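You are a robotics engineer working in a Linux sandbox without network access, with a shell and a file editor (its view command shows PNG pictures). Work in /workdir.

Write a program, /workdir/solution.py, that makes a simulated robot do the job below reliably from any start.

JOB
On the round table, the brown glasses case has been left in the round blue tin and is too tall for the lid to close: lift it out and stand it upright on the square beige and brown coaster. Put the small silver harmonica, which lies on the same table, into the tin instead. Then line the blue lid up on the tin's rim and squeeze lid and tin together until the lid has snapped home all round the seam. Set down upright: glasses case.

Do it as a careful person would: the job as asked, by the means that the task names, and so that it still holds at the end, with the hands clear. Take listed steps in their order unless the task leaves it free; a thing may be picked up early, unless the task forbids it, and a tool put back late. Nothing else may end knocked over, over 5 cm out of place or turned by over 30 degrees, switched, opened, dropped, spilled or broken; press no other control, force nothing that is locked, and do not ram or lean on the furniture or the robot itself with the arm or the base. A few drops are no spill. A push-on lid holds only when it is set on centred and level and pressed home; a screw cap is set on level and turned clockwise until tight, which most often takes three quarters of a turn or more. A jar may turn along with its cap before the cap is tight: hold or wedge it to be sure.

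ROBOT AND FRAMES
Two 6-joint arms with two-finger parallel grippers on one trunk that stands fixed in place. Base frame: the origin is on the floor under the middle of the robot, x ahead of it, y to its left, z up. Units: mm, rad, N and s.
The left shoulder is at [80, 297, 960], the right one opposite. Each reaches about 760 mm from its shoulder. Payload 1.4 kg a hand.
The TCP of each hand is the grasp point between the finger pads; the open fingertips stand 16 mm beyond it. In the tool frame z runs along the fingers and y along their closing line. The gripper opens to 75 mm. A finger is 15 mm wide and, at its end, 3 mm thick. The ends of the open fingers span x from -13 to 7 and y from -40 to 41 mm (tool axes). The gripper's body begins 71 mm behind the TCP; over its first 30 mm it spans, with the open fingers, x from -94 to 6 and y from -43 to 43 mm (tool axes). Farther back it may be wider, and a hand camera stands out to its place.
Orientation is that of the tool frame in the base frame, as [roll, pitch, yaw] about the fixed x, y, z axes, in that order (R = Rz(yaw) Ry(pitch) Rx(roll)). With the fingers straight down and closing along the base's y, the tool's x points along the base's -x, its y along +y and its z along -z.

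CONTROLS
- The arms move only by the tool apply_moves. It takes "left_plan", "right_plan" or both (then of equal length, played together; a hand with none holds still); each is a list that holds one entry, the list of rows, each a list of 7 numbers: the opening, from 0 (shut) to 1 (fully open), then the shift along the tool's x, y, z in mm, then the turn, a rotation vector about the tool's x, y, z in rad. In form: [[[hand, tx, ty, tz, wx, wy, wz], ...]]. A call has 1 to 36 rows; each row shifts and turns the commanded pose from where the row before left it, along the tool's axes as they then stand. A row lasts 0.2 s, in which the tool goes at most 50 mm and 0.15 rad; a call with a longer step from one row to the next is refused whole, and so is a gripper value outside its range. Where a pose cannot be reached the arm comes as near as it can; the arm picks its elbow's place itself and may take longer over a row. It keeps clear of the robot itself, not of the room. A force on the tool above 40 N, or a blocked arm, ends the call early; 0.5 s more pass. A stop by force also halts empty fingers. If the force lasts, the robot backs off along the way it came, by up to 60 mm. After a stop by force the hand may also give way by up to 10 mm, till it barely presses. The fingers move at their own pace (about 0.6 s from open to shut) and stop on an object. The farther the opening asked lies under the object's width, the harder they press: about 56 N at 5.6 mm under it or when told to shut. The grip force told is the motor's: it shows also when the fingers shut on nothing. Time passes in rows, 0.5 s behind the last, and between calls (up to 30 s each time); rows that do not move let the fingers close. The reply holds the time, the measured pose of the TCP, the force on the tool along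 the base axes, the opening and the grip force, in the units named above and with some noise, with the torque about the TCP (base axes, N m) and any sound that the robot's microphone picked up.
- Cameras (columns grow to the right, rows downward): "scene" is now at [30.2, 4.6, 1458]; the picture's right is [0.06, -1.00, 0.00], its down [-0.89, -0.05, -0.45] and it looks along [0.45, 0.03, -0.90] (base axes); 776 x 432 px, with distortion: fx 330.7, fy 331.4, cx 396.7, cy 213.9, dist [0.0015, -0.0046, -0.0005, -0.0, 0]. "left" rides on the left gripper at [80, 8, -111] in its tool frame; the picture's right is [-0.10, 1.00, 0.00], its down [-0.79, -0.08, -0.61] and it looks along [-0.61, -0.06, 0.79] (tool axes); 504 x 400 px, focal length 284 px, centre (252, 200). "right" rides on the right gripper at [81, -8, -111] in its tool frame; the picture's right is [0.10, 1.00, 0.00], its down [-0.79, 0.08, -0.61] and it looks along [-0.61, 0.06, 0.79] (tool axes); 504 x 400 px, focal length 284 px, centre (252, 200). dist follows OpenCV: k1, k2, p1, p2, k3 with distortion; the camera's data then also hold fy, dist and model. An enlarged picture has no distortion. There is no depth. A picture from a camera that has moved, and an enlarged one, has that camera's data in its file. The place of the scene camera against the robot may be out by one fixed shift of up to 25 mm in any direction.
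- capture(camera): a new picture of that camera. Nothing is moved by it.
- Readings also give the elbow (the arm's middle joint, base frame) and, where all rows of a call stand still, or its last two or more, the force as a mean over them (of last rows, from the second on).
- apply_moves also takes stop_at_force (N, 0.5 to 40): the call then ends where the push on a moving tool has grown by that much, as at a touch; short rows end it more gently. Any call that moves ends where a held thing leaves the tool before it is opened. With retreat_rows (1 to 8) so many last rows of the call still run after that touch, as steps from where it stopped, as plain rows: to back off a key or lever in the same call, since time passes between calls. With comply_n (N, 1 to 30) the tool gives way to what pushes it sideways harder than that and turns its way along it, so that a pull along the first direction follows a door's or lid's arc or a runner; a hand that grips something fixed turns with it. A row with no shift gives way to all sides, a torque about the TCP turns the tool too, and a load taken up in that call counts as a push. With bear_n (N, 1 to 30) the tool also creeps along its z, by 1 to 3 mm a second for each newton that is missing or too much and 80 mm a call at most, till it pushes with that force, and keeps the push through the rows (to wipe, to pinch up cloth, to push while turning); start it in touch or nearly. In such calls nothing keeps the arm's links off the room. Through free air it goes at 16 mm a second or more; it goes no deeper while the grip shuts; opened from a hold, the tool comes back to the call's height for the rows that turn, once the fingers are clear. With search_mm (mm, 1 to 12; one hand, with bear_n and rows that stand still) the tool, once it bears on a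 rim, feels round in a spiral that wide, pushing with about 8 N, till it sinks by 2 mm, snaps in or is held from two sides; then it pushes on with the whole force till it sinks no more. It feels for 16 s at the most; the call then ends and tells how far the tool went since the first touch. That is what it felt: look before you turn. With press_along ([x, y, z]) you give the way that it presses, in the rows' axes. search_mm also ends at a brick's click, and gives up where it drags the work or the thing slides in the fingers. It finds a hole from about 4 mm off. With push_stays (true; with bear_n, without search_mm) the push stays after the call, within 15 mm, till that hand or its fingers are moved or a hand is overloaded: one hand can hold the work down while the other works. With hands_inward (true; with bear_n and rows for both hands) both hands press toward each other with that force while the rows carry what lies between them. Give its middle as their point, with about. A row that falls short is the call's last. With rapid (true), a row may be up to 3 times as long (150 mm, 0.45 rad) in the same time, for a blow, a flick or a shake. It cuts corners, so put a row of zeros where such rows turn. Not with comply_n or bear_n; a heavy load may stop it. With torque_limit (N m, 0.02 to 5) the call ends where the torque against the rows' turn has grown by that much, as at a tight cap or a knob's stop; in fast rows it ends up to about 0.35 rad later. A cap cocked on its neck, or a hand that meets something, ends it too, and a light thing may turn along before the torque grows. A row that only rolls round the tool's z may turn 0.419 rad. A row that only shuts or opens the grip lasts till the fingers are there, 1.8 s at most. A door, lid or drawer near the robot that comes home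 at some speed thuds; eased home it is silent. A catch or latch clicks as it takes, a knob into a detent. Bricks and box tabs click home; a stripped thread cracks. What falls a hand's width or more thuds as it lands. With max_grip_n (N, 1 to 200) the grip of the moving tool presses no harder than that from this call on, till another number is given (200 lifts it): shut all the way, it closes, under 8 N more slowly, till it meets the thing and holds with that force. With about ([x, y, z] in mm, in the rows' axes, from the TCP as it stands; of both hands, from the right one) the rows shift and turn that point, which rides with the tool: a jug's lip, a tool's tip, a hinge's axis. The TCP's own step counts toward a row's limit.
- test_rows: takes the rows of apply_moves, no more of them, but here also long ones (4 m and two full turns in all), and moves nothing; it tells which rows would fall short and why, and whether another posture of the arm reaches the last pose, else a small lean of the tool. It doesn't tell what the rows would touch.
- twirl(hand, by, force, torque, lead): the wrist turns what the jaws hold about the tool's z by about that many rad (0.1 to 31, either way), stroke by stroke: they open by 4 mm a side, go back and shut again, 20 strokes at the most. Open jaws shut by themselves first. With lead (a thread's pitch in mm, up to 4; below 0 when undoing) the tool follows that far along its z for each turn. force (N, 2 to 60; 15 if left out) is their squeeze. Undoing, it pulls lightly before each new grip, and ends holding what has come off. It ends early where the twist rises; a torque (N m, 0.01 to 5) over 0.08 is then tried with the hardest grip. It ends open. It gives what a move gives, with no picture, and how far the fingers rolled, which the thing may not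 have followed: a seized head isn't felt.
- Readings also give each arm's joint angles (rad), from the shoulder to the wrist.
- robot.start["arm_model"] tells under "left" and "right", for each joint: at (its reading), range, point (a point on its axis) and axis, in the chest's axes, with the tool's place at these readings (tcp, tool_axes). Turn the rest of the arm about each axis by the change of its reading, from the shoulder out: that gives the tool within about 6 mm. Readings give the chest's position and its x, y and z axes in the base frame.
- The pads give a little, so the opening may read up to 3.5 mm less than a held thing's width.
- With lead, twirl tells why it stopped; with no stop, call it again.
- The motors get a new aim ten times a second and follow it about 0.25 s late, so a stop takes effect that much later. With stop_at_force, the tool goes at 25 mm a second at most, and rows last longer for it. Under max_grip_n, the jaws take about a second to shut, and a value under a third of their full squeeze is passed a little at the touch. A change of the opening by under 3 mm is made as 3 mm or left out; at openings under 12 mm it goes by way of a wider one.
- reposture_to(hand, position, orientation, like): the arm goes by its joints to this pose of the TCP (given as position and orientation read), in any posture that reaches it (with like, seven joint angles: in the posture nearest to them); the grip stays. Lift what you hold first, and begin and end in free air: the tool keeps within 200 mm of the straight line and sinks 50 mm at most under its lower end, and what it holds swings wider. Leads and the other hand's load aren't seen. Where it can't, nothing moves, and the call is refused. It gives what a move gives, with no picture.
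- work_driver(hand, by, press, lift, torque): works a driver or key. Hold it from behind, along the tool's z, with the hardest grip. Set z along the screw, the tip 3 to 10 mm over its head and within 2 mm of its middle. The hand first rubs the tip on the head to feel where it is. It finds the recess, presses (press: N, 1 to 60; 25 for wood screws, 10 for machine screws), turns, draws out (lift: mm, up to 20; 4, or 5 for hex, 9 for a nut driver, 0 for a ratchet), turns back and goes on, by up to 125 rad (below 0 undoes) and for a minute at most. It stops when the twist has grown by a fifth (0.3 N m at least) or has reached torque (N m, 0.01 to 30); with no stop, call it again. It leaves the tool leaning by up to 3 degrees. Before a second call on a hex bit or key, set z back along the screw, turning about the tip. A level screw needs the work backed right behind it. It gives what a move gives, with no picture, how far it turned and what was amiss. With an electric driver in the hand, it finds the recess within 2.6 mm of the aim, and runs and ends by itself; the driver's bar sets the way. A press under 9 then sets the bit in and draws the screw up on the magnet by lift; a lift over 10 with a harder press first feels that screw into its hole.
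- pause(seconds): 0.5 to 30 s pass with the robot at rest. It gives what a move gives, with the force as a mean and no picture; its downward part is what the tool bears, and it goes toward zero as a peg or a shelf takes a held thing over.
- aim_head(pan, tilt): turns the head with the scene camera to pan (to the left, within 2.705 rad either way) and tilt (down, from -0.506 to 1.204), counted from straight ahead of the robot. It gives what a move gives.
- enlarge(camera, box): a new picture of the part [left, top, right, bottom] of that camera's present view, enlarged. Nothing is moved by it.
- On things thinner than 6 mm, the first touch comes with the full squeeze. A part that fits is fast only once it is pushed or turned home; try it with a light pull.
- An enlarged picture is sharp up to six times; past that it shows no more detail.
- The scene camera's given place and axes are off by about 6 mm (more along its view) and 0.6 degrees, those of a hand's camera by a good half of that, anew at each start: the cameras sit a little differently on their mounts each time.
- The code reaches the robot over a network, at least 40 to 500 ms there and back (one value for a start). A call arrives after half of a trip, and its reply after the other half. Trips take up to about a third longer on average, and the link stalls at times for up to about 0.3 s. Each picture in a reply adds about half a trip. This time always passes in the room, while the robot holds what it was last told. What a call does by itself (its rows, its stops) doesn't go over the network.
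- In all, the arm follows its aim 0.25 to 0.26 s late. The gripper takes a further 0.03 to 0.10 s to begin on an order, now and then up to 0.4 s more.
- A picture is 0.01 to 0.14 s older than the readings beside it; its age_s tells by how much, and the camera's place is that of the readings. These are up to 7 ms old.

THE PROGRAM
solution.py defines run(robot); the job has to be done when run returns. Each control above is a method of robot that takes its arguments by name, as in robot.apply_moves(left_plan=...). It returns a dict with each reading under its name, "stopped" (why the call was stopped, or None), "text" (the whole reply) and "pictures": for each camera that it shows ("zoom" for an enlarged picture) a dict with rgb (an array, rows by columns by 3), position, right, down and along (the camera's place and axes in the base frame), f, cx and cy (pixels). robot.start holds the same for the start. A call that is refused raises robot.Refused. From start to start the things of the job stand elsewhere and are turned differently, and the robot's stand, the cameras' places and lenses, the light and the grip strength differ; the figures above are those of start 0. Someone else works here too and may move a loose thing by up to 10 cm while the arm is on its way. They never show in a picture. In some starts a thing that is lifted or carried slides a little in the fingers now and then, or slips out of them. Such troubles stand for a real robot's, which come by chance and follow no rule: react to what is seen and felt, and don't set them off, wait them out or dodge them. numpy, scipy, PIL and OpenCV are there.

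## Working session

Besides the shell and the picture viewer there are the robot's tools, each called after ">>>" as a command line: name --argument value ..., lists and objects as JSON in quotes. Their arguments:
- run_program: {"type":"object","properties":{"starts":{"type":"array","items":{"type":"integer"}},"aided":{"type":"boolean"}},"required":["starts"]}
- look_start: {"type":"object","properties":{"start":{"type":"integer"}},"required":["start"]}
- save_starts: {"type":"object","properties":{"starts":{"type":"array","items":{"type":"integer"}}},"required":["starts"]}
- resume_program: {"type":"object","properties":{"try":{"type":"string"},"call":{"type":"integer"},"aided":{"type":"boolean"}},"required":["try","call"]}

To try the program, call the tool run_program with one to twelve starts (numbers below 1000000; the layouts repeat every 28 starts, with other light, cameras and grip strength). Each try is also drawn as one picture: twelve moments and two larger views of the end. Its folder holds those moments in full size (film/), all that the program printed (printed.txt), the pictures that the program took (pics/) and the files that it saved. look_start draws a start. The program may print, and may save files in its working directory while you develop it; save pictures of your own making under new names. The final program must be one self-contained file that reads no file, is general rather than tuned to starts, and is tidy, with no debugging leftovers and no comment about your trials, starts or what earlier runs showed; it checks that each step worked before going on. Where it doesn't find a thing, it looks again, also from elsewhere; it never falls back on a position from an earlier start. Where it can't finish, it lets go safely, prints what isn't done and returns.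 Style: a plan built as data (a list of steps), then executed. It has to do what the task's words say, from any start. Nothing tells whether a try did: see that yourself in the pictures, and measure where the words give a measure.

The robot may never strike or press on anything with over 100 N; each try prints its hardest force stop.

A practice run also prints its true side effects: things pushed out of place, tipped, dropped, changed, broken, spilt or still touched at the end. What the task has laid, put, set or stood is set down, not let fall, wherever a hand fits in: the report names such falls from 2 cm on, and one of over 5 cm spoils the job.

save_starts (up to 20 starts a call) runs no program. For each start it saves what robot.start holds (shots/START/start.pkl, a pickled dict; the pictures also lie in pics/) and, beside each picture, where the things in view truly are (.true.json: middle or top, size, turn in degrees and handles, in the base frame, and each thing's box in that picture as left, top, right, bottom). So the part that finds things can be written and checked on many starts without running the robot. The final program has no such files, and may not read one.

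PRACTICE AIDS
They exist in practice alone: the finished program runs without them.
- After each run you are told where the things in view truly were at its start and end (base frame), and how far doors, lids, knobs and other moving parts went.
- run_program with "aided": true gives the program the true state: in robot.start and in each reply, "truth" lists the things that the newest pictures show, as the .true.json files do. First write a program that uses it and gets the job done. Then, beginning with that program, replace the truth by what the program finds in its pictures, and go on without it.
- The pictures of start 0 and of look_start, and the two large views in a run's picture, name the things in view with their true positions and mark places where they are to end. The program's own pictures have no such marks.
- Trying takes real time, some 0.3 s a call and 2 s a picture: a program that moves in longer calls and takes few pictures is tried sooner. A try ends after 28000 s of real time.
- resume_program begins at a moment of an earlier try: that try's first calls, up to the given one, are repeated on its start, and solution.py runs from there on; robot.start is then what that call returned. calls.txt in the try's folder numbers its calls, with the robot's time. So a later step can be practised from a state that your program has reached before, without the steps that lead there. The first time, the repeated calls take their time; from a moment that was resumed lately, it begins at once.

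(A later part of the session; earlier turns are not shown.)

```bash
cd /workdir/dev; cat p2_scene.py
```

```text
# ---------------------------------------------------------------------------- the table

# Half the width that a close look takes in, the turn after which a thing looks the same,
# the part of its outline that has to be matched, and how far it may lie from its place on the map.
Look = namedtuple("Look", "reach symmetry proof slack")
LOOKS = {"table": Look(300, 0, 0.4, 6.0), "lid": Look(120, 0, 0.6, 2.0), "tin": Look(130, 0, 0.6, 2.0),
         "coaster": Look(90, np.pi / 2, 0.55, 2.0), "case": Look(100, np.pi, 0.5, 3.0),
         "harmonica": Look(90, np.pi, 0.55, 2.5)}
THINGS = ("lid", "tin", "coaster", "case", "harmonica")
CLUTTER_HEIGHT = 150.0


def box_corners(size):
    return np.array([(x, y, z) for x in (-0.5, 0.5) for y in (-0.5, 0.5) for z in (0, 1)]) * size


def drum(radius, height):
    return np.vstack([radius * compass(36), radius * compass(36) + UP * height])


SOLIDS = {"table": drum(TABLE_RADIUS - 8, 0), "lid": drum(LID_RADIUS, LID_TOP), "tin": drum(TIN_RADIUS, TIN_HEIGHT),
          "coaster": box_corners([94, 94, COASTER_HEIGHT]), "case": box_corners(CASE_SIZE),
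          "harmonica": box_corners(HARMONICA_SIZE)}


def behind_cylinder(eye, points, foot, radius, height, hollow=False):
    """Which points an upright cylinder (or only its wall) hides from the eye."""
    rays = eye - points
    start = points[:, :2] - foot[:2]
    a, b = np.sum(rays[:, :2] ** 2, axis=1) + 1e-9, np.sum(start * rays[:, :2], axis=1)
    root = b ** 2 - a * (np.sum(start ** 2, axis=1) - radius ** 2)
    enter, leave = ((-b + sign * np.sqrt(np.maximum(root, 0))) / a for sign in (-1, 1))
    first = np.where(enter > 0, enter, leave if hollow else 0)
    low, high = (points[:, 2] + part * rays[:, 2] - foot[2] for part in (first, leave))
    return (root > 0) & (leave > 0) & (first < 1) & (low < height) & (high > 0)


def outside(*excesses):
    """The signed distance from a solid, given by how far a point exceeds each of its bounds."""
    excesses = np.array(excesses)
    return norm(np.maximum(excesses, 0), axis=0) + np.minimum(excesses.max(0), 0)


class Table:
    """Where the things are, as seen by the head camera."""

    def __init__(self, robot):
        self.robot = robot
        self.lens = robot.start["pictures"]["scene"]
        self.camera = None
        self.poses = {}
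        self.overview, self.free_width = None, None

    @property
    def level(self):
        return self.poses["table"][2, 3]

    def place(self, name):
        return self.poses[name][:3, 3].copy()

    def is_on(self, pose, other, distance):
        return other in self.poses and norm(FLAT * (pose[:3, 3] - self.place(other))) < distance

    def near(self, name, other, distance):
        return name in self.poses and self.is_on(self.poses[name], other, distance)

    # -------- what is in the way

    def hidden(self, sighting, points):
        """Which points of a sighted thing lie behind another thing, or are blue against the blue tin."""
        eye = sighting.camera[:3, 3]
        result = np.zeros(len(points), bool)
        for name, radius, height in (("tin", TIN_RADIUS + 1, TIN_HEIGHT + 1), ("case", 34, 88), ("lid", LID_RADIUS, LID_TOP)):
            if name in self.poses and name != sighting.name:
                result |= behind_cylinder(eye, points, self.place(name), radius, height, hollow=name == "tin")
        if sighting.name == "table" and self.free_width is not None:
            result |= self.width_at(points) < 15
        if sighting.name == "lid" and "tin" in self.poses:
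            foot = self.place("tin")
            beyond = eye + (points - eye) * ((foot[2] - eye[2]) / (points[:, 2:] - eye[2]))
            result |= behind_cylinder(eye, beyond, foot, TIN_RADIUS + 2, TIN_HEIGHT + 1, hollow=True)
        return result

    def map_clutter(self):
        """Mark what is neither a known thing nor of the table's colour, glare allowed for."""
        view = self.overview
        masks = {name: view.mask(apply(inv(self.camera) @ pose, SOLIDS[name]), 4) for name, pose in self.poses.items()}
        top = masks.pop("table")
        known = np.any(list(masks.values()), axis=0)
        tint, light = (cv2.medianBlur(view.channels[name], 5) for name in ("blue", "light"))
        tint, light = (values - np.median(values[top & ~known]) for values in (tint, light))
        odd = ((tint > 0.33) | ((light > 0.27) & (tint < 0.03))) & ~known
        odd = cv2.morphologyEx(odd.astype(np.uint8), cv2.MORPH_OPEN, np.ones((13, 13)))
        odd = cv2.morphologyEx(odd, cv2.MORPH_CLOSE, np.ones((21, 21)))
        pixel = norm(self.place("table") - self.camera[:3, 3]) / view.focal
        self.free_width = pixel * (cv2.distanceTransform(1 - odd, cv2.DIST_L2, 3) - cv2.distanceTransform(odd, cv2.DIST_L2, 3))

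    def width_at(self, points):
        """How far from any clutter the head camera sees these points."""
        pixels = np.clip(self.overview.pixels(apply(inv(self.camera), points)), 0, self.overview.size - 1).astype(int)
        return self.free_width[pixels[..., 1], pixels[..., 0]]

    def clutter_distance(self, points):
        """Clutter stands on the table, so it shows both at a point in it and at the foot of that point."""
        local = points - self.place("table")
        return np.max([self.width_at(points), self.width_at(points * FLAT + UP * self.level),
                       norm(local[..., :2], axis=-1) - TABLE_RADIUS, local[..., 2] - CLUTTER_HEIGHT], axis=0)

    def clearance(self, points, without=()):
        """How far points are from the surfaces that things lie on, from things that stand up, and from clutter."""
        below, beside = [points[..., 2] - self.level], []
        for name in set(self.poses) - {"table", *without}:
            x, y, z = np.moveaxis(apply(inv(self.poses[name]), points), -1, 0)
            radius = np.hypot(x, y)
            if name == "tin":
                below.append(outside(radius - TIN_RADIUS, z - TIN_FLOOR))
                beside.append(outside(np.abs(radius - TIN_RADIUS) - 1, z - TIN_HEIGHT))
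            elif name == "lid":
                below.append(outside(radius - LID_RADIUS, z - LID_TOP))
                beside.append(outside(radius - KNOB_WIDTH / 2, z - LID_HEIGHT))
            else:
                length, width, height = SOLIDS[name].max(0)
                (below if name == "coaster" else beside).append(outside(np.abs(x) - length, np.abs(y) - width, z - height))
        return np.min(below, axis=0), np.min(beside, axis=0), self.clutter_distance(points)

    # -------- finding things

    def picture(self, middle, reach):
        """An enlarged picture from the head camera of what lies within reach of middle."""
        x, y, depth = apply(inv(self.camera), middle)
        centre = np.array([self.lens["cx"], self.lens["cy"]]) + self.lens["f"] * np.array([x, y]) / depth
        half = self.lens["f"] * reach / depth
        size = self.lens["rgb"].shape[1::-1]
        box = np.r_[np.clip(centre - half, 0, size), np.clip(centre + half, 0, size)]
        return View(self.robot.enlarge(camera="scene", box=[int(v) for v in box])["pictures"]["zoom"])

    def candidates(self, name, view, camera, middle, reach, count=4):
        """The likeliest places of a thing standing on the level of middle, within reach of it."""
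        step = 5.0 * norm(middle - camera[:3, 3]) / view.focal
        line = np.arange(-reach, reach + 1, max(step, 4.0))
        shifts = np.array([(x, y) for x in line for y in line if np.hypot(x, y) <= reach])
        symmetry = LOOKS[name].symmetry
        best, yaws = np.zeros(len(shifts)), np.zeros(len(shifts))
        for yaw in np.arange(0, symmetry or 0.1, 7.5 * DEG):
            pose = standing(middle, yaw)
            seen = np.tile(inv(camera) @ pose, (len(shifts), 1, 1))
            seen[:, :3, 3] += shifts @ camera[:2, :3]
            edges = [edge._replace(points=edge.points[::2], tangents=edge.tangents[::2])
                     for edge in OUTLINES[name](apply(inv(pose), camera[:3, 3])) if len(edge.points)]
            scores = np.hstack([view.support(seen, edge) for edge in edges]).mean(1)
            yaws[scores > best] = yaw
            best = np.maximum(best, scores)
        result = []
        for _ in range(count):
            k = np.argmax(best)
            result.append(standing(middle + np.r_[shifts[k], 0], yaws[k]))
            best[norm(shifts - shifts[k], axis=1) < 25] = -1
        return result

    def best_of(self, name, view, camera, guesses, doubt=None, reaches=(8, 5, 4, 3, 3), hidden=None):
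        """Fit a thing from several guesses, by default upright on their level; gives None if none is borne out."""
        if doubt is None:
            doubt = spread(8 * FLAT, UP * (8 * DEG if LOOKS[name].symmetry else 0))
        best, most = None, 13
        for guess in guesses:
            fit = refine(lambda x: [Sighting(name, view, camera, nudged(guess, x))],
                         np.zeros(6), doubt, np.zeros(6), reaches, hidden or self.hidden)
            if share(fit, name) >= LOOKS[name].proof and fit.matched[name] > most:
                best, most = nudged(guess, fit.values), fit.matched[name]
        return best

    def note(self, name, pose):
        if pose is not None:
            self.poses[name] = pose
        return pose is not None

    def find_table(self, pan, tilt):
        """Find the table by the lid and the tin, and set the head camera's frame square with it."""
        self.robot.aim_head(pan=pan, tilt=tilt)
        width, height = self.lens["rgb"].shape[1::-1]
        box = [int(v) for v in (0.2 * width, 0.15 * height, 0.8 * width, 0.85 * height)]
        view = View(self.robot.enlarge(camera="scene", box=box)["pictures"]["zoom"])
        self.camera, self.poses = view.camera, {}
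        eye, ahead = self.camera[:3, 3], self.camera[:3, 2]
        middles = [eye + ahead * (level - eye[2]) / ahead[2] for level in (580, 660, 740)]
        guesses = [guess for middle in middles for guess in self.candidates("lid", view, self.camera, middle, 400, 2)]
        if not self.note("lid", self.best_of("lid", view, self.camera, guesses, spread(30, 0))):
            return False
        for name, reach in (("tin", 420), ("table", 260)):
            guesses = self.candidates(name, view, self.camera, self.place("lid"), reach)
            if not self.note(name, self.best_of(name, view, self.camera, guesses)):
                return False
        self.square_up()
        return True

    def square_up(self):
        """Correct the camera's frame so that the tin and the lid stand on one level plane."""
        views = {name: self.picture(self.place(name) + 30 * UP, LOOKS[name].reach) for name in ("tin", "lid")}
        poses, pivot = dict(self.poses), frame(self.place("table"))

        def model(x):
            camera = nudged(pivot, x[..., :6]) @ inv(pivot) @ self.camera
            return [Sighting(name, views[name], camera, nudged(poses[name], x[..., 6 * k:6 * k + 6]))
                    for k, name in enumerate(views, 1)]

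        doubt = np.r_[np.diag(spread(8 * UP, 0.6 * DEG * FLAT)), np.tile(np.diag(spread(5 * FLAT, 0)), 2)]
        values = refine(model, np.zeros(18), np.diag(doubt), np.zeros(18), (8, 5, 4, 3, 3), self.hidden).values
        for sighting in model(values):
            self.poses[sighting.name] = sighting.pose
        self.camera = sighting.camera

    def supports(self, name):
        """Where a thing may stand: the middle of each surface and how far that reaches."""
        raised = {"case": [("tin", TIN_FLOOR, 70), ("coaster", COASTER_HEIGHT, 50)],
                  "harmonica": [("tin", TIN_FLOOR, 75), ("lid", LID_TOP - 1.5, 85)],
                  "lid": [("tin", LID_SEAT, 20)]}.get(name, [])
        return [(self.place("table"), TABLE_RADIUS - 25)] + [
            (self.place(other) + height * UP, reach) for other, height, reach in raised if other in self.poses]

    def level_at(self, name, position):
        """The height of the surface on which a thing at this position stands."""
        levels = [middle[2] for middle, reach in self.supports(name)[1:] if norm((position - middle)[:2]) < reach + 15]
        return max(levels, default=self.level)

    def sweep(self, name, view, camera, hidden=None):
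        """Look for a thing all over the table in one view."""
        guesses = [guess for middle, reach in self.supports(name)
                   for guess in self.candidates(name, view, camera, middle, reach)
                   if abs(self.level_at(name, guess[:3, 3]) - middle[2]) < 1
                   and not (name == "harmonica" and self.is_on(guess, "coaster", COASTER_FACE / 2))]
        return self.best_of(name, view, camera, guesses, hidden=hidden)

    def confirm(self, name, guess):
        """Take a close look at where a thing should be, and note its pose if it is there."""
        if guess is None:
            return False
        guess = standing(guess[:3, 3] * FLAT + UP * self.level_at(name, guess[:3, 3]), yaw_of(guess))
        view = self.picture(guess[:3, 3] + 30 * UP, LOOKS[name].reach)
        return self.note(name, self.best_of(name, view, self.camera, [guess], reaches=(14, 10, 6, 4, 3, 3)))

    def survey(self):
        """Find every thing anew; gives the names of those that the head camera does not see."""
        self.overview = self.picture(self.place("table"), LOOKS["table"].reach)
        was_in_tin = self.near("harmonica", "tin", TIN_RADIUS)
        for name in THINGS:
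            if name == "harmonica" and was_in_tin and self.near("lid", "tin", TIN_RADIUS):
                self.poses[name] = shifted(self.poses["tin"], TIN_FLOOR * UP)
            elif not self.confirm(name, self.poses.pop(name, None)):
                self.confirm(name, self.sweep(name, self.overview, self.camera))
        self.map_clutter()
        return [name for name in THINGS if name not in self.poses]
```

```bash
cd /workdir/dev; cat p3_hand.py
```

```text
# ---------------------------------------------------------------------------- the hands

SHOULDERS = {"left": np.array([60.0, 300.0, 960.0]), "right": np.array([60.0, -300.0, 960.0])}
PARKED = {"left": (250, 420, 1020), "right": (260, -210, 980)}
WRIST_REACH, WRIST_ROLL = 507.0, 1.95
JOINT_LAG = np.array([0.2, 0.8, 0.0, 0.2, 0.1, 0.25, 0.1]) * DEG
FINGERS_DOWN = np.diag([-1.0, 1.0, -1.0])
GRIP_WIDTHS = {"case": CASE_SIZE[1], "harmonica": HARMONICA_SIZE[1], "lid": KNOB_WIDTH}
PLANAR = np.eye(6)[[0, 1, 5]]

# The gripper in the tool frame: a finger (y counted from its inner face), the body, the camera on its arm.
FINGER_END = np.array([(6, 0, 16), (-6, 0, 16), (6, 3, 16), (-6, 3, 16)], float)
FINGER_ROOT = np.array([(6, 0, -58), (-60, 0, -58), (6, 27, -58), (-60, 27, -58)], float)
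BODY = np.array([(x, y, z) for x in np.linspace(6, -94, 6) for y in np.linspace(-43, 43, 5) for z in (-71, -101)])
CAMERA_ARM = np.linspace((89, 0, -123), (10, 0, -135), 4)


def hand_pose(position, yaw=0.0, tilt=0.0, roll=0.0):
    """Fingers down, leaning by tilt toward the direction yaw and by roll to the left of it."""
    angles = np.stack(np.broadcast_arrays(yaw, roll, -np.asarray(tilt)), axis=-1)
    result = np.tile(np.eye(4), angles.shape[:-1] + (1, 1))
    result[..., :3, :3] = Rotation.from_euler("ZXY", angles).as_matrix() @ FINGERS_DOWN
    result[..., :3, 3] = position
    return result


def fingers(gap):
    points = np.linspace(FINGER_END, FINGER_ROOT, 5).reshape(-1, 3) + [0, gap / 2, 0]
    return [points, points * [1, -1, 1]]


def skin(gap):
    """Balls that stand for the gripper: their middles in the tool frame and their radii."""
    parts = [(np.vstack(fingers(gap)), 0.0), (BODY[::2], 6.0), (CAMERA_ARM[:1], 32.0), (CAMERA_ARM[1:], 16.0)]
    return np.vstack([points for points, _ in parts]), np.hstack([[radius] * len(points) for points, radius in parts])


def carried(poses, points):
    """The places of points that ride with each of many poses."""
    return points @ np.swapaxes(poses[..., :3, :3], -1, -2) + poses[..., None, :3, 3]


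class Hand:
    """One arm with its gripper and camera. Its poses are true ones, on the map of the table."""

    def __init__(self, robot, side, table):
        self.robot, self.side, self.table = robot, side, table
        self.reply = robot.start
        self.opening, self.lag = 1.0, 0 * JOINT_LAG
        self.error, self.doubt = np.zeros(6), spread(16, 3.5 * DEG)
        self.mount = inv(self.reading) @ View(robot.start["pictures"][side]).camera
        self.calibrated = False
        self.load, self.grip = None, np.eye(4)
        self.sounds = []

    @property
    def reading(self):
        axes = Rotation.from_euler("xyz", self.reply[self.side + "_orientation"]).as_matrix()
        return frame(self.reply[self.side + "_position"], axes)

    @property
    def pose(self):
        return nudged(self.reading, self.error)

    @property
    def gap(self):
        return self.reply[self.side + "_finger_gap"]

    @property
    def angles(self):
        return np.array(self.reply[self.side + "_joint angles"])

    def bearing(self, position):
        """The direction from the shoulder to a position."""
        way = position - SHOULDERS[self.side]
        return np.arctan2(way[1], way[0])

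    def wrist(self, poses):
        """For many poses: how far the wrist has to be from the shoulder, and how far it has to roll."""
        across, along = poses[..., :3, 0], poses[..., :3, 2]
        knuckle = poses[..., :3, 3] - self.error[:3] - 44.4 * across - 166 * along - SHOULDERS[self.side]
        outward = unit(knuckle * FLAT)
        sideways = np.cross(UP, outward)
        link = unit(along - sideways * np.sum(along * sideways, axis=-1, keepdims=True))
        axis = np.cross(link, sideways)
        roll = np.arctan2(np.sum(across * np.cross(axis, along), axis=-1), -np.sum(across * axis, axis=-1))
        return norm(knuckle - 74 * link - 20 * outward, axis=-1), np.abs(roll)

    # -------- moving

    def coordinates(self, pose):
        """Position, yaw, tilt and roll, with the yaw counted the way the wrist can turn."""
        yaw, roll, pitch = Rotation.from_matrix(pose[:3, :3] @ FINGERS_DOWN).as_euler("ZXY")
        bearing = self.bearing(pose[:3, 3])
        return np.r_[pose[:3, 3], bearing + (yaw - bearing + np.pi) % (2 * np.pi) - np.pi, -pitch, roll]

    def path(self, start, end, step):
        """Poses from start to end that ease in and out, no more than step apart."""
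        start, end = self.coordinates(start), self.coordinates(end)
        count = int(np.pi / 2 * max(norm((end - start)[:3]) / step, np.abs(end - start)[3:].sum() / 0.14)) + 4
        points = start + np.outer(np.sin(np.linspace(0, np.pi / 2, count + 1)) ** 2, end - start)
        return hand_pose(points[:, :3], *points[:, 3:].T)

    def slopes(self):
        """How the TCP shifts and turns with each joint."""
        model = self.robot.start["arm_model"][self.side]
        link, points, axes = np.eye(4), [], []
        for point, axis, angle in zip(np.array(model["point"]), np.array(model["axis"]), self.angles - model["at"]):
            points.append(apply(link, point))
            axes.append(link[:3, :3] @ axis)
            link = link @ frame(point, turn(axis * angle)) @ frame(-point)
        return np.c_[np.cross(axes, apply(link, model["tcp"]) - points), axes].T

    def play(self, rows, **options):
        """Run rows of shifts and turns, and see to it that they ran through with the load still held."""
        before, angles = self.reading, self.angles
        for first in range(0, len(rows), 36):
            plan = [[self.opening, *map(float, row)] for row in rows[first:first + 36]]
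            try:
                self.reply = self.robot.apply_moves(**{self.side + "_plan": [plan]}, **options)
            except self.robot.Refused as refusal:
                raise Trouble(f"a move was refused ({refusal})") from refusal
            self.sounds += re.findall("snap|pop", str(self.reply.get("heard")))
            if self.reply["stopped"]:
                break
        change = change_between(before, self.reading)
        way = min(norm(change[:3]) / 200 + norm(change[3:]), 1.2)
        self.error = self.error + np.r_[np.cross(self.error[3:], 150 * (self.reading - before)[:3, 2]), 0, 0, 0]
        self.doubt = self.doubt + spread(0.8 + 3.5 * way, (0.25 + 0.7 * way) * DEG)
        self.lag = np.clip(self.lag + 2 * (self.angles - angles), -JOINT_LAG, JOINT_LAG)
        if self.load and self.gap < GRIP_WIDTHS[self.load] / 2:
            lost, self.load = self.load, None
            raise Trouble(f"the {lost} slipped out of the fingers")
        if self.reply["stopped"]:
            self.lag *= 0
            raise Trouble(f"the {self.side} arm was stopped ({self.reply['stopped']})")

    def move(self, pose, step=None):
        """Go straight to a pose. Joints that have to turn back first take up their lag."""
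        goal, slopes = nudged(pose, -self.error), self.slopes()
        path = self.path(self.reading, goal, step or (30.0 if self.load else 45.0))
        weights = np.repeat([1.0, 200.0], 3)
        wanted = np.linalg.lstsq(slopes * weights[:, None], change_between(self.reading, goal) * weights, rcond=0.02)[0]
        lag = np.clip(self.lag + 5 * wanted, -JOINT_LAG, JOINT_LAG)
        path[1:] = [nudged(point, slopes @ (lag - self.lag)) for point in path[1:]]
        self.lag = lag
        self.play([change_between(np.eye(4), inv(a) @ b) for a, b in zip(path, path[1:])])

    def reach(self, pose, tolerance, step=None):
        """Go to a pose, and make up for what the soft joints miss it by."""
        for _ in range(3):
            self.move(pose, step)
            if is_small(change_between(self.pose, pose), tolerance):
                break
            step = 5.0

    def travel(self, goal):
        """Rise as far as needed to pass over everything, and go to the goal or to above it."""
        points, radii = skin(self.gap)
        if self.load:
            points, radii = np.vstack([points, apply(self.grip, SOLIDS[self.load])]), np.r_[radii, 0 * SOLIDS[self.load][:, 0]]
        for level in self.table.level + np.arange(40, 301, 10):
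            start, end = (shifted(pose, max(level - pose[2, 3], 0) * UP) for pose in (self.pose, goal))
            room = np.min(self.table.clearance(carried(self.path(start, end, 20), points)) - radii, axis=(1, 2))
            if np.all(room > (30, 30, 12)):
                break
        if start[2, 3] - self.pose[2, 3] > 5:
            self.reach(start, 10)
        self.move(end)

    def set_gap(self, gap):
        self.opening = float(np.clip(gap / FULL_GAP, 0, 1))
        self.play(np.zeros((2, 6)))

    def park(self):
        """Leave the table and the head camera's view of it."""
        goal = nudged(hand_pose(PARKED[self.side]), self.error)
        if norm((goal - self.pose)[:3, 3]) > 30:
            (self.move if self.table.free_width is None else self.travel)(goal)

    # -------- seeing

    def calibrate(self):
        """Correct the camera's place on the gripper by where it sees the open fingertips."""
        u, v = View(self.robot.start["pictures"][self.side]).pixels(apply(inv(self.mount), [-8, 0, 0]))
        box = [int(u - 125), int(v - 95), int(u + 125), int(v + 95)]
        view = View(self.robot.enlarge(camera=self.side, box=box)["pictures"]["zoom"])
        mount = inv(self.reading) @ view.camera
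        fit = search(lambda x: [Sighting("fingers", view, nudged(mount, x), np.eye(4))],
                     np.zeros(6), spread(3.5, 0.3 * DEG), draws=1000)
        if share(fit, "fingers") > 0.75:
            self.mount, self.calibrated = nudged(self.mount, fit.values), True

    def blind_spots(self, views):
        """A test for the points that other things, the gripper and its load hide; views are pairs with cameras."""
        covered = {}
        for view, camera in views:
            seen = inv(camera) @ self.pose
            gripper = np.any([view.mask(apply(seen, part), 5) for part in fingers(self.gap) + [BODY]], axis=0)
            load = view.mask(apply(seen @ self.grip, SOLIDS[self.load]), 4) if self.load else False
            covered[view] = gripper, gripper | load

        def hidden(sighting, points):
            view = sighting.view
            u, v = np.clip(view.pixels(apply(inv(sighting.camera), points)), 0, view.size - 1).astype(int).T
            return covered[view][sighting.name != self.load][v, u] | self.table.hidden(sighting, points)

        return hidden

    def picture(self):
        return View(self.robot.capture(camera=self.side)["pictures"][self.side])

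    def look(self, target=None):
        """Measure where the hand truly is; gives the target's pose as seen from here, if it is still in its place."""
        if not self.calibrated and self.opening == 1:
            self.calibrate()
        view, reading, poses = self.picture(), self.reading, dict(self.table.poses)
        hidden = self.blind_spots([(view, self.pose @ self.mount)])

        def model(x):
            camera = nudged(reading, x[..., :6]) @ self.mount
            return [Sighting(name, view, camera, nudged(pose, x[..., 6 + 3 * k:9 + 3 * k] @ PLANAR) if x.shape[-1] > 6 else pose)
                    for k, (name, pose) in enumerate(poses.items())]

        rough = search(model, self.error, self.doubt, hidden)
        slack = np.ravel([(LOOKS[name].slack, LOOKS[name].slack, 2.5 * DEG) for name in poses])
        fit = refine(model, np.r_[self.error, 0 * slack], block_diag(self.doubt, np.diag(slack ** 2)),
                     np.r_[rough.values, 0 * slack], (10, 6, 4, 3, 3), hidden)
        self.debug(view, model(fit.values), fit, hidden)  # DEV
        borne_out = [name for name in fit.visible if share(fit, name) >= 0.8 * LOOKS[name].proof]
        if target not in borne_out and fit.visible.get(target, 0) >= 14:
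            raise Trouble(f"the {target} is not where it was")
        if sum(fit.matched[name] for name in borne_out) >= 14:
            self.error, self.doubt = fit.values[:6], fit.covariance[:6, :6]
            poses = {sighting.name: sighting.pose for sighting in model(fit.values)}
        elif target is None:
            raise Trouble(f"the {self.side} hand camera does not recognise the table")
        return poses.get(target)

    def gauge_lid(self, target="tin"):
        """Measure the held lid with both cameras, in the fingers and against the target; gives the target's pose."""
        reading, grip, head, below = self.reading, self.grip, self.table.camera, self.table.poses[target]
        near, far = self.picture(), self.table.picture(below[:3, 3] + 70 * UP, LOOKS[target].reach + 15)
        hidden = self.blind_spots([(near, self.pose @ self.mount), (far, head)])

        def model(x):
            hand = nudged(reading, x[..., :6])
            lid = hand @ nudged(np.eye(4), x[..., 6:12]) @ grip
            return [Sighting("lid", near, hand @ self.mount, lid), Sighting("lid", far, head, lid),
                    Sighting(target, far, head, nudged(below, x[..., 12:] @ PLANAR[:2]))]

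        doubt = block_diag(self.doubt + spread(1, 0.3 * DEG), spread(1.5, 2.5 * DEG), 3.0 ** 2 * np.eye(2))
        fit = search(model, np.r_[self.error, np.zeros(8)], doubt, hidden, draws=1500)
        self.debug(near, model(fit.values), fit, hidden, far)  # DEV
        for name in ("lid", target):
            if share(fit, name) < 0.8 * LOOKS[name].proof:
                raise Trouble(f"the {name} is not seen where it should be")
        self.error, self.doubt = fit.values[:6], fit.covariance[:6, :6]
        self.grip = nudged(np.eye(4), fit.values[6:12]) @ grip
        self.table.poses[target] = model(fit.values)[-1].pose
        return self.table.poses[target]
```

```bash
cd /workdir/dev; cat p4_job.py; cat dbg.py
```

```text
# ---------------------------------------------------------------------------- planning

# A way to move a thing: the hand's pose and finger gap as it takes it, both in the thing's frame,
# the hand's pose in that frame once the thing lies square in the fingers, and the goal in a landmark's frame.
Transfer = namedtuple("Transfer", "cost hand hold gap settled goal")


def holds(name, gap):
    """Ways to take hold of a thing, each as taken and as settled in the fingers, with its awkwardness."""
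    yaws, offsets, tilts, rolls = {
        "case": ((0, 180), [0], range(0, 41, 5), [0]),
        "harmonica": ((0, 180), range(-30, 31, 10), range(-15, 51, 5), range(-20, 21, 5)),
        "lid": (range(0, 360, 15), [0], range(0, 31, 5), [0])}[name]
    yaw, offset, tilt, roll = (grid.ravel() for grid in np.meshgrid(yaws, offsets, tilts, rolls))
    taken, settled = (hand_pose((0, 0, 0), yaw * DEG, tilt * DEG, lean * DEG) for lean in (roll, 0))
    tips = {"case": 42.0, "harmonica": 3.0, "lid": LID_TOP + 3.5}[name]
    position = np.outer(offset, [1, 0, 0]) - 8 * taken[:, :3, 2]
    position[:, 2] = tips - carried(taken, np.vstack(fingers(gap)))[..., 2].min(1)
    taken[:, :3, 3] = settled[:, :3, 3] = position
    return taken, settled, 0.5 * np.abs(offset) + 0.6 * np.abs(tilt) + 1.5 * np.abs(roll) + 0.1 * roll ** 2


def difficulty(hand, poses, gap, name):
    """What it costs to bring a hand to each of these poses at a thing; infinite where it cannot be done."""
    reach, roll = np.maximum(hand.wrist(poses), hand.wrist(shifted(poses, 60 * UP)))
    rows = (reach < WRIST_REACH) & (roll < WRIST_ROLL)
    cost = np.where(rows, np.maximum(reach - WRIST_REACH + 40, 0) ** 2 / 25 + 6 * roll ** 2, np.inf)
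    if rows.any():
        points, radii = skin(gap)
        below, beside, clutter = np.min(hand.table.clearance(carried(poses[rows], points), [name]) - radii, axis=-1)
        tightness = 2.5 * np.maximum(16 - np.minimum(beside, clutter), 0) + 150 * (clutter < 3)
        cost[rows] += np.where((below < 0) | (beside < 3), np.inf, tightness)
    return cost


def plan_transfer(hands, name, pose, landmark, goals):
    """The easiest way to move a thing from a pose to one of the goals, given with their costs; or None."""
    best = None
    for hand in hands:
        for spare, penalty in ((30, 0), (16, 10)):
            gap = GRIP_WIDTHS[name] + spare
            taken, settled, cost = holds(name, gap)
            cost = cost + penalty + difficulty(hand, pose @ taken, gap, name)
            rows = [k for k in np.argsort(cost)[:60] if np.isfinite(cost[k])]
            for goal, extra in goals if rows else []:
                total = cost[rows] + extra + difficulty(hand, hand.table.poses[landmark] @ goal @ settled[rows], gap, name)
                if total.min() < (best.cost if best else np.inf):
                    k = rows[np.argmin(total)]
                    best = Transfer(total.min(), hand, taken[k], gap, settled[k], goal)
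    return best


COASTER_GOALS = [(standing(COASTER_HEIGHT * UP, yaw * DEG), 0) for yaw in range(0, 360, 90)]
FLOOR_GOALS = [(standing(TIN_FLOOR * UP, yaw * DEG) @ frame((shift, 0, 0)), 0.1 * abs(shift))
               for yaw in range(0, 360, 30) for shift in (-18, 0, 18)]
SEAT_GOALS = [(standing(LID_SEAT * UP, yaw * DEG), 0) for yaw in range(0, 360, 15)]
LID_SPOTS = [standing((LID_TOP - 1) * UP, yaw * DEG) @ frame((0, 58, 0)) for yaw in range(0, 360, 20)]
HALF_TURN = standing((0, 0, 0), np.pi)
HOOK_TIP = 7 * DEG
EASY = 35


# ---------------------------------------------------------------------------- the job

class Job:
    def __init__(self, robot):
        self.table = Table(robot)
        self.left, self.right = self.hands = [Hand(robot, side, self.table) for side in ("left", "right")]

    # -------- taking stock

    def survey(self):
        """With the hands out of the way, find every thing anew."""
        table = self.table
        for hand in self.hands:
            hand.park()
        if "table" not in table.poses and not any(table.find_table(*aim) for aim in HEAD_AIMS):
            table.poses = {}
            raise Trouble("the table with the tin and its lid is not to be seen")
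        missing = table.survey()
        self.report(missing)  # DEV
        for hand in self.hands:
            if missing or not hand.calibrated:
                missing = self.search_with(hand, missing)
        if missing:
            raise Trouble("not found: " + ", ".join(missing))

    def search_with(self, hand, names):
        """Look for things with a hand's camera; gives those that are still missing."""
        self.look_over_table(hand)
        for name in names:
            view, camera = hand.picture(), hand.pose @ hand.mount
            self.table.note(name, self.table.sweep(name, view, camera, hand.blind_spots([(view, camera)])))
        hand.park()
        return [name for name in names if name not in self.table.poses]

    def look_over_table(self, hand):
        bearing = hand.bearing(self.table.place("table"))
        position = SHOULDERS[hand.side] * FLAT + apply(standing((0, 0, 0), bearing), (380, 0, self.table.level + 240))
        hand.opening = 1.0
        hand.move(hand_pose(position, bearing, -10 * DEG))
        hand.look()

    def case_is_on_coaster(self):
        return self.table.near("case", "coaster", 14)

    def harmonica_is_in_tin(self):
        return self.table.near("harmonica", "tin", TIN_RADIUS - 30)

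    def harmonica_is_in_reach(self):
        if self.harmonica_is_in_tin():
            return True
        way = self.plan_stowing(self.table.poses["harmonica"])
        return way is not None and (way.cost < EASY or self.table.near("harmonica", "lid", LID_RADIUS))

    def lid_is_home(self):
        return self.table.near("lid", "tin", 8) and self.left.sounds[-1:] == ["snap"]

    # -------- handling

    def approach(self, hand, landmark, goal, heights, tolerance, look):
        """Bring the hand's grip down over a goal in a landmark's frame, measuring and correcting at each height."""
        hand.travel(shifted(self.table.poses[landmark] @ goal, heights[0] * UP) @ inv(hand.grip))
        aim = look(landmark) @ goal
        for height in heights:
            allowed = tolerance + (height - heights[-1]) / 12
            for _ in range(3):
                miss = change_between(hand.pose @ hand.grip, shifted(aim, height * UP))
                if is_small(miss * [1, 1, 0.8 if height == 0 else 0.3, 1, 1, 1], allowed):
                    break
                hand.reach(shifted(aim, height * UP) @ inv(hand.grip), allowed, step=15)
                aim = look(landmark) @ goal
            if norm(FLAT * (hand.pose @ hand.grip - aim)[:3, 3]) > allowed + 5:
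                raise Trouble(f"the {hand.side} hand does not get to the {landmark}")
        return aim

    def pick(self, name, way):
        hand = way.hand
        hand.grip, hand.opening = inv(way.hold), way.gap / FULL_GAP
        over, tolerance = {"case": (60, 4.5), "harmonica": (30, 3.5), "lid": (25, 2.5)}[name]
        pose = self.approach(hand, name, np.eye(4), (over, 0), tolerance, hand.look)
        hand.set_gap(0)
        if abs(hand.gap - GRIP_WIDTHS[name]) > 5:
            raise Trouble(f"the fingers did not shut on the {name}")
        del self.table.poses[name]
        square = inv(way.settled)
        in_fingers = change_between(square, inv(hand.pose) @ pose)
        hand.load, hand.grip = name, nudged(square, in_fingers * [1, 0, 1, 0, 1, 0])

    def set_down(self, hand, pose):
        """Lower the load until a surface holds it up, and let go."""
        goal = pose @ inv(hand.grip)
        hand.move(shifted(goal, UP), step=5)
        for _ in range(5):
            height = hand.pose[2, 3]
            hand.move(shifted(hand.pose, -4 * UP), step=3)
            if height - hand.pose[2, 3] < 1.5 or hand.pose[2, 3] < goal[2, 3] - 6:
                break
        name, hand.load = hand.load, None
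        hand.set_gap(GRIP_WIDTHS[name] + 26)
        self.release(hand, name, pose)

    def release(self, hand, name, pose):
        hand.move(shifted(hand.pose, 75 * UP), step=20)
        self.table.poses[name] = pose

    @contextmanager
    def holding(self, name, way):
        """Pick a thing up; if what follows goes wrong, put it back where it was."""
        if way is None:
            raise Trouble(f"there is no way to move the {name}")
        hand = way.hand
        self.pick(name, way)
        origin, error = hand.pose @ hand.grip, hand.error
        try:
            yield hand
        except Trouble:
            if hand.load:
                hand.travel(shifted(origin, 20 * UP) @ inv(hand.grip))
                hand.error = error
                hand.reach(shifted(origin, 20 * UP) @ inv(hand.grip), 4, step=20)
                self.set_down(hand, origin)
            raise

    def transfer(self, name, way, landmark):
        with self.holding(name, way) as hand:
            self.set_down(hand, self.approach(hand, landmark, way.goal, (45, 15), 3.5, hand.look))

    def let_go(self):
        """Open the fingers where they are, after a step has gone wrong."""
        for hand in self.hands:
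            if hand.opening == 0:
                hand.load = None
                hand.set_gap(hand.gap + 25)

    # -------- the steps

    def plan_stowing(self, pose):
        return plan_transfer([self.left], "harmonica", pose, "tin", FLOOR_GOALS)

    def fetch_harmonica(self):
        """Lay the harmonica on the lid, from where the hand at the tin can take it from straight above."""
        lid = self.table.poses["lid"]
        onward = [(spot, self.plan_stowing(lid @ spot)) for spot in LID_SPOTS]
        goals = [(spot @ flip, way.cost) for spot, way in onward if way for flip in (np.eye(4), HALF_TURN)]
        self.transfer("harmonica", plan_transfer(self.hands, "harmonica", self.table.poses["harmonica"], "lid", goals), "lid")

    def stand_case(self):
        self.transfer("case", plan_transfer(self.hands, "case", self.table.poses["case"], "coaster", COASTER_GOALS), "coaster")

    def stow_harmonica(self):
        self.transfer("harmonica", self.plan_stowing(self.table.poses["harmonica"]), "tin")

    def close_tin(self):
        way = plan_transfer([self.left], "lid", self.table.poses["lid"], "tin", SEAT_GOALS)
        with self.holding("lid", way) as hand:
            if not any(self.seat_lid(hand, way.goal) for _ in range(4)):
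                raise Trouble("the lid does not go over the rim")
        hand.load = None
        hand.set_gap(KNOB_WIDTH + 26)
        self.press_lid(hand)
        self.release(hand, "lid", self.table.poses["tin"] @ way.goal)

    def seat_lid(self, hand, goal):
        """Hook the near edge of the tipped lid over the rim, slide it up to the wall and let the far edge down."""
        ahead = -unit(FLAT * (self.table.poses["tin"] @ goal @ inv(hand.grip))[:3, 0])

        def lid_at(shift, height, tip):
            return nudged(self.table.poses["tin"] @ goal, np.r_[shift * ahead + height * UP, tip * np.cross(ahead, UP)])

        self.approach(hand, "tin", inv(self.table.poses["tin"]) @ lid_at(-10, 0, HOOK_TIP), (48, 33), 2.5, hand.gauge_lid)
        for shift, height, tip in ((-8, 18, HOOK_TIP), (5, 17, HOOK_TIP), (2, -2, 0)):
            hand.move(lid_at(shift, height, tip) @ inv(hand.grip), step=3)
            hand.gauge_lid()
        off = change_between(lid_at(0, 0, 0), hand.pose @ hand.grip)
        return norm(off[:2]) < 5 and off[2] < 7 and norm(off[3:5]) < 3 * DEG

    def press_lid(self, hand):
        """Squeeze the lid onto the tin, which the table backs, harder and harder until it snaps."""
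        for force in (12, 22, 30):
            hand.play(np.zeros((16, 6)), bear_n=force)
            if hand.sounds[-1:] == ["snap"]:
                break


HEAD_AIMS = [(0.25, 1.05), (0.0, 0.95), (0.5, 0.95), (0.25, 1.2), (-0.3, 1.05)]
ROUNDS = 14

Step = namedtuple("Step", "title is_done action")
PLAN = [
    Step("bring the harmonica within reach of the hand at the tin", Job.harmonica_is_in_reach, Job.fetch_harmonica),
    Step("stand the glasses case on the coaster", Job.case_is_on_coaster, Job.stand_case),
    Step("lay the harmonica in the tin", Job.harmonica_is_in_tin, Job.stow_harmonica),
    Step("line the lid up and press it home", Job.lid_is_home, Job.close_tin),
]


def run(robot):
    """Look at the table, do the first step that is not done, and look again, until none is left."""
    job, left_to_do = Job(robot), PLAN
    for rounds_left in range(ROUNDS, -1, -1):
        try:
            job.let_go()
            job.survey()
            left_to_do = [step for step in PLAN if not step.is_done(job)]
            if not left_to_do or not rounds_left:
                break
            print("Next:", left_to_do[0].title)
            left_to_do[0].action(job)
        except Trouble as trouble:
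            print("Trouble:", trouble)
    print("Not done: " + "; ".join(step.title for step in left_to_do) if left_to_do else "The job is done.")


# ======== dev harness
import pickle, time
np.set_printoptions(precision=1, suppress=True, linewidth=170)
TRUE = {}
_print = print
def print(*a):
    with open("dbg.txt", "a") as f: _print(*a, file=f)
    if str(a[0]).startswith(("Trouble", "Not done", "The job")): _print(*a)
NAMES = {"tin": "biscuit tin", "lid": "lid", "coaster": "coaster", "case": "glasses case", "harmonica": "harmonica"}
COUNT = [0]
def draw(view, sightings, hidden, tag):
    im = np.ascontiguousarray(view.rgb.copy())
    for s in sightings:
        if s.view is not view: continue
        for e in visible_edges(s, hidden):
            for u, v in view.trace(inv(s.camera) @ s.pose, e)[0]:
                cv2.circle(im, (int(round(u * 4)), int(round(v * 4))), 4, (255, 0, 0), -1, cv2.LINE_AA, 2)
    COUNT[0] += 1
    cv2.putText(im, f"{COUNT[0]} {tag}", (4, 16), 0, 0.55, (255, 255, 0), 1)
    cv2.imwrite(f"o{COUNT[0]:02d}.png", im[:, :, ::-1])
    return COUNT[0]
def vec(v): return np.r_[v[:3], np.degrees(v[3:])]
def _debug(self, view, sightings, fit, hidden, far=None):
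    k = draw(view, sightings, hidden, self.side)
    if far: draw(far, sightings, hidden, "head")
    e = fit.values[:6]
    print(f" look#{k} {self.side[0]}", vec(self.coordinates(nudged(self.reading, e))), "err", vec(e),
          " ".join(f"{n[:3]}{fit.matched[n]}/{fit.visible[n]}" for n in fit.visible))
    if far:
        p = sightings[0].pose; q = sightings[-1].pose; t = TRUE.get("lid"); u = TRUE.get("biscuit tin")
        print("    LID off", p[:3, 3] + 17 * p[:3, 2] - 17 * UP - q[:3, 3], "axis", np.degrees(p[:2, 2]), "TRUE", t and u and (np.array(t["centre"]) - [*u["centre"][:2], 677], t["tilt"], u["centre"][:2]))
def _report(job, missing):
    t = job.table; o = t.place("tin") if "tin" in t.poses else np.zeros(3)
    k = draw(t.overview, [Sighting(n, t.overview, t.camera, p) for n, p in t.poses.items()], t.hidden, "survey")
    im = cv2.imread(f"o{k:02d}.png"); im[np.abs(t.free_width) < 2] = (0, 255, 0); cv2.imwrite(f"o{k:02d}.png", im)
    print(f"SURVEY#{k} tin", o, " ".join(f"{n[:3]} {p[:3, 3] - o} {yaw_of(p) / DEG:.0f}" for n, p in t.poses.items() if n not in ("tin", "table")), "missing", missing)
    if TRUE:
        u = np.array([*TRUE["biscuit tin"]["centre"][:2], 660])
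        print("   TRUE tin", u, " ".join(f"{n[:3]} {np.r_[TRUE[m]['centre'][:2], TRUE[m]['foot_top_z'][0]] - u} {TRUE[m]['yaw']:.0f}/{TRUE[m]['tilt']}" for n, m in NAMES.items() if n != "tin" and m in TRUE))
    keep(t, *job.hands)
Job.report = _report
_pick = Job.pick
def pick(job, name, way):
    h = way.hand
    print(f"PICK {name} {h.side} cost {way.cost:.0f} gap {way.gap}", vec(h.coordinates(job.table.poses[name] @ way.hold)), "off", way.hold[:3, 3], "goal", way.goal[:3, 3], round(yaw_of(way.goal) / DEG), "strain", np.array(h.wrist(job.table.poses[name] @ way.hold)))
    _pick(job, name, way)
    print("    gripped gap", h.gap, "grip change", vec(change_between(inv(way.settled), h.grip)))
Job.pick = pick
_cal = Hand.calibrate
def cal(h):
    m = h.mount; _cal(h); print("    calibrated", h.calibrated, vec(change_between(m, h.mount)))
Hand.calibrate = cal
_run = run
def run(robot):
    robot = Spy(robot)
    try: _run(robot)
    finally: robot.save()
Hand.debug = _debug
class Spy:
    def __init__(s, robot):
        s.r = robot; s.start = robot.start; s.Refused = robot.Refused; s.note(robot.start); s.n = 0; s.log = []; s.loud = False
    def note(s, r):
        for t in r.get("truth") or []:
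            if isinstance(t, dict) and "centre" in t and "key" not in t["name"]: TRUE[t["name"]] = t
    def __getattr__(s, name):
        f = getattr(s.r, name)
        def call(**k):
            r = f(**k); s.n += 1; s.note(r)
            s.log.append((name, k, {a: b for a, b in r.items() if a != "truth"}, dict(TRUE)))
            if name == "apply_moves":
                extra = [l for l in r["text"].split("\n") if l.strip() and not l.startswith(("time_s", "left", "right", "chest", "head"))]
                for h in ("left", "right"):
                    if h + "_plan" in k and (s.loud or extra or r["stopped"]):
                        print(f"  c{s.n} t{r['time_s']:.0f} {h[0]} p", np.array(r[h + "_position"]), "F", np.array(r[h + "_contact_force"]), "gap", r[h + "_finger_gap"], r[h + "_grasp_force"], r["stopped"] or "", extra or "")
            return r
        return call
    def save(s): pickle.dump(s.log, open("log.pkl", "wb")); pickle.dump(s.start, open("start.pkl", "wb"))
def tell(robot, *names):
    robot.capture(camera="scene")
    for n in names:
        t = TRUE.get(NAMES[n]); print("   TRUE", n, t and (t["centre"], t["yaw"], t["tilt"], t["foot_top_z"]))
def keep(table, *hands):
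    pickle.dump((table.poses, table.camera, dict(table.lens), [{k: v for k, v in h.__dict__.items() if k not in ("robot", "table")} for h in hands]), open(f"state{table.robot.n}.pkl", "wb"))
def restore(robot, path):
    poses, camera, lens, hs = pickle.load(open(path, "rb"))
    table = Table.__new__(Table); table.robot, table.poses, table.camera, table.lens = robot, poses, camera, lens
    hands = []
    for d in hs:
        h = Hand.__new__(Hand); h.__dict__.update(d); h.robot, h.table = robot, table; hands.append(h)
    return table, hands
```

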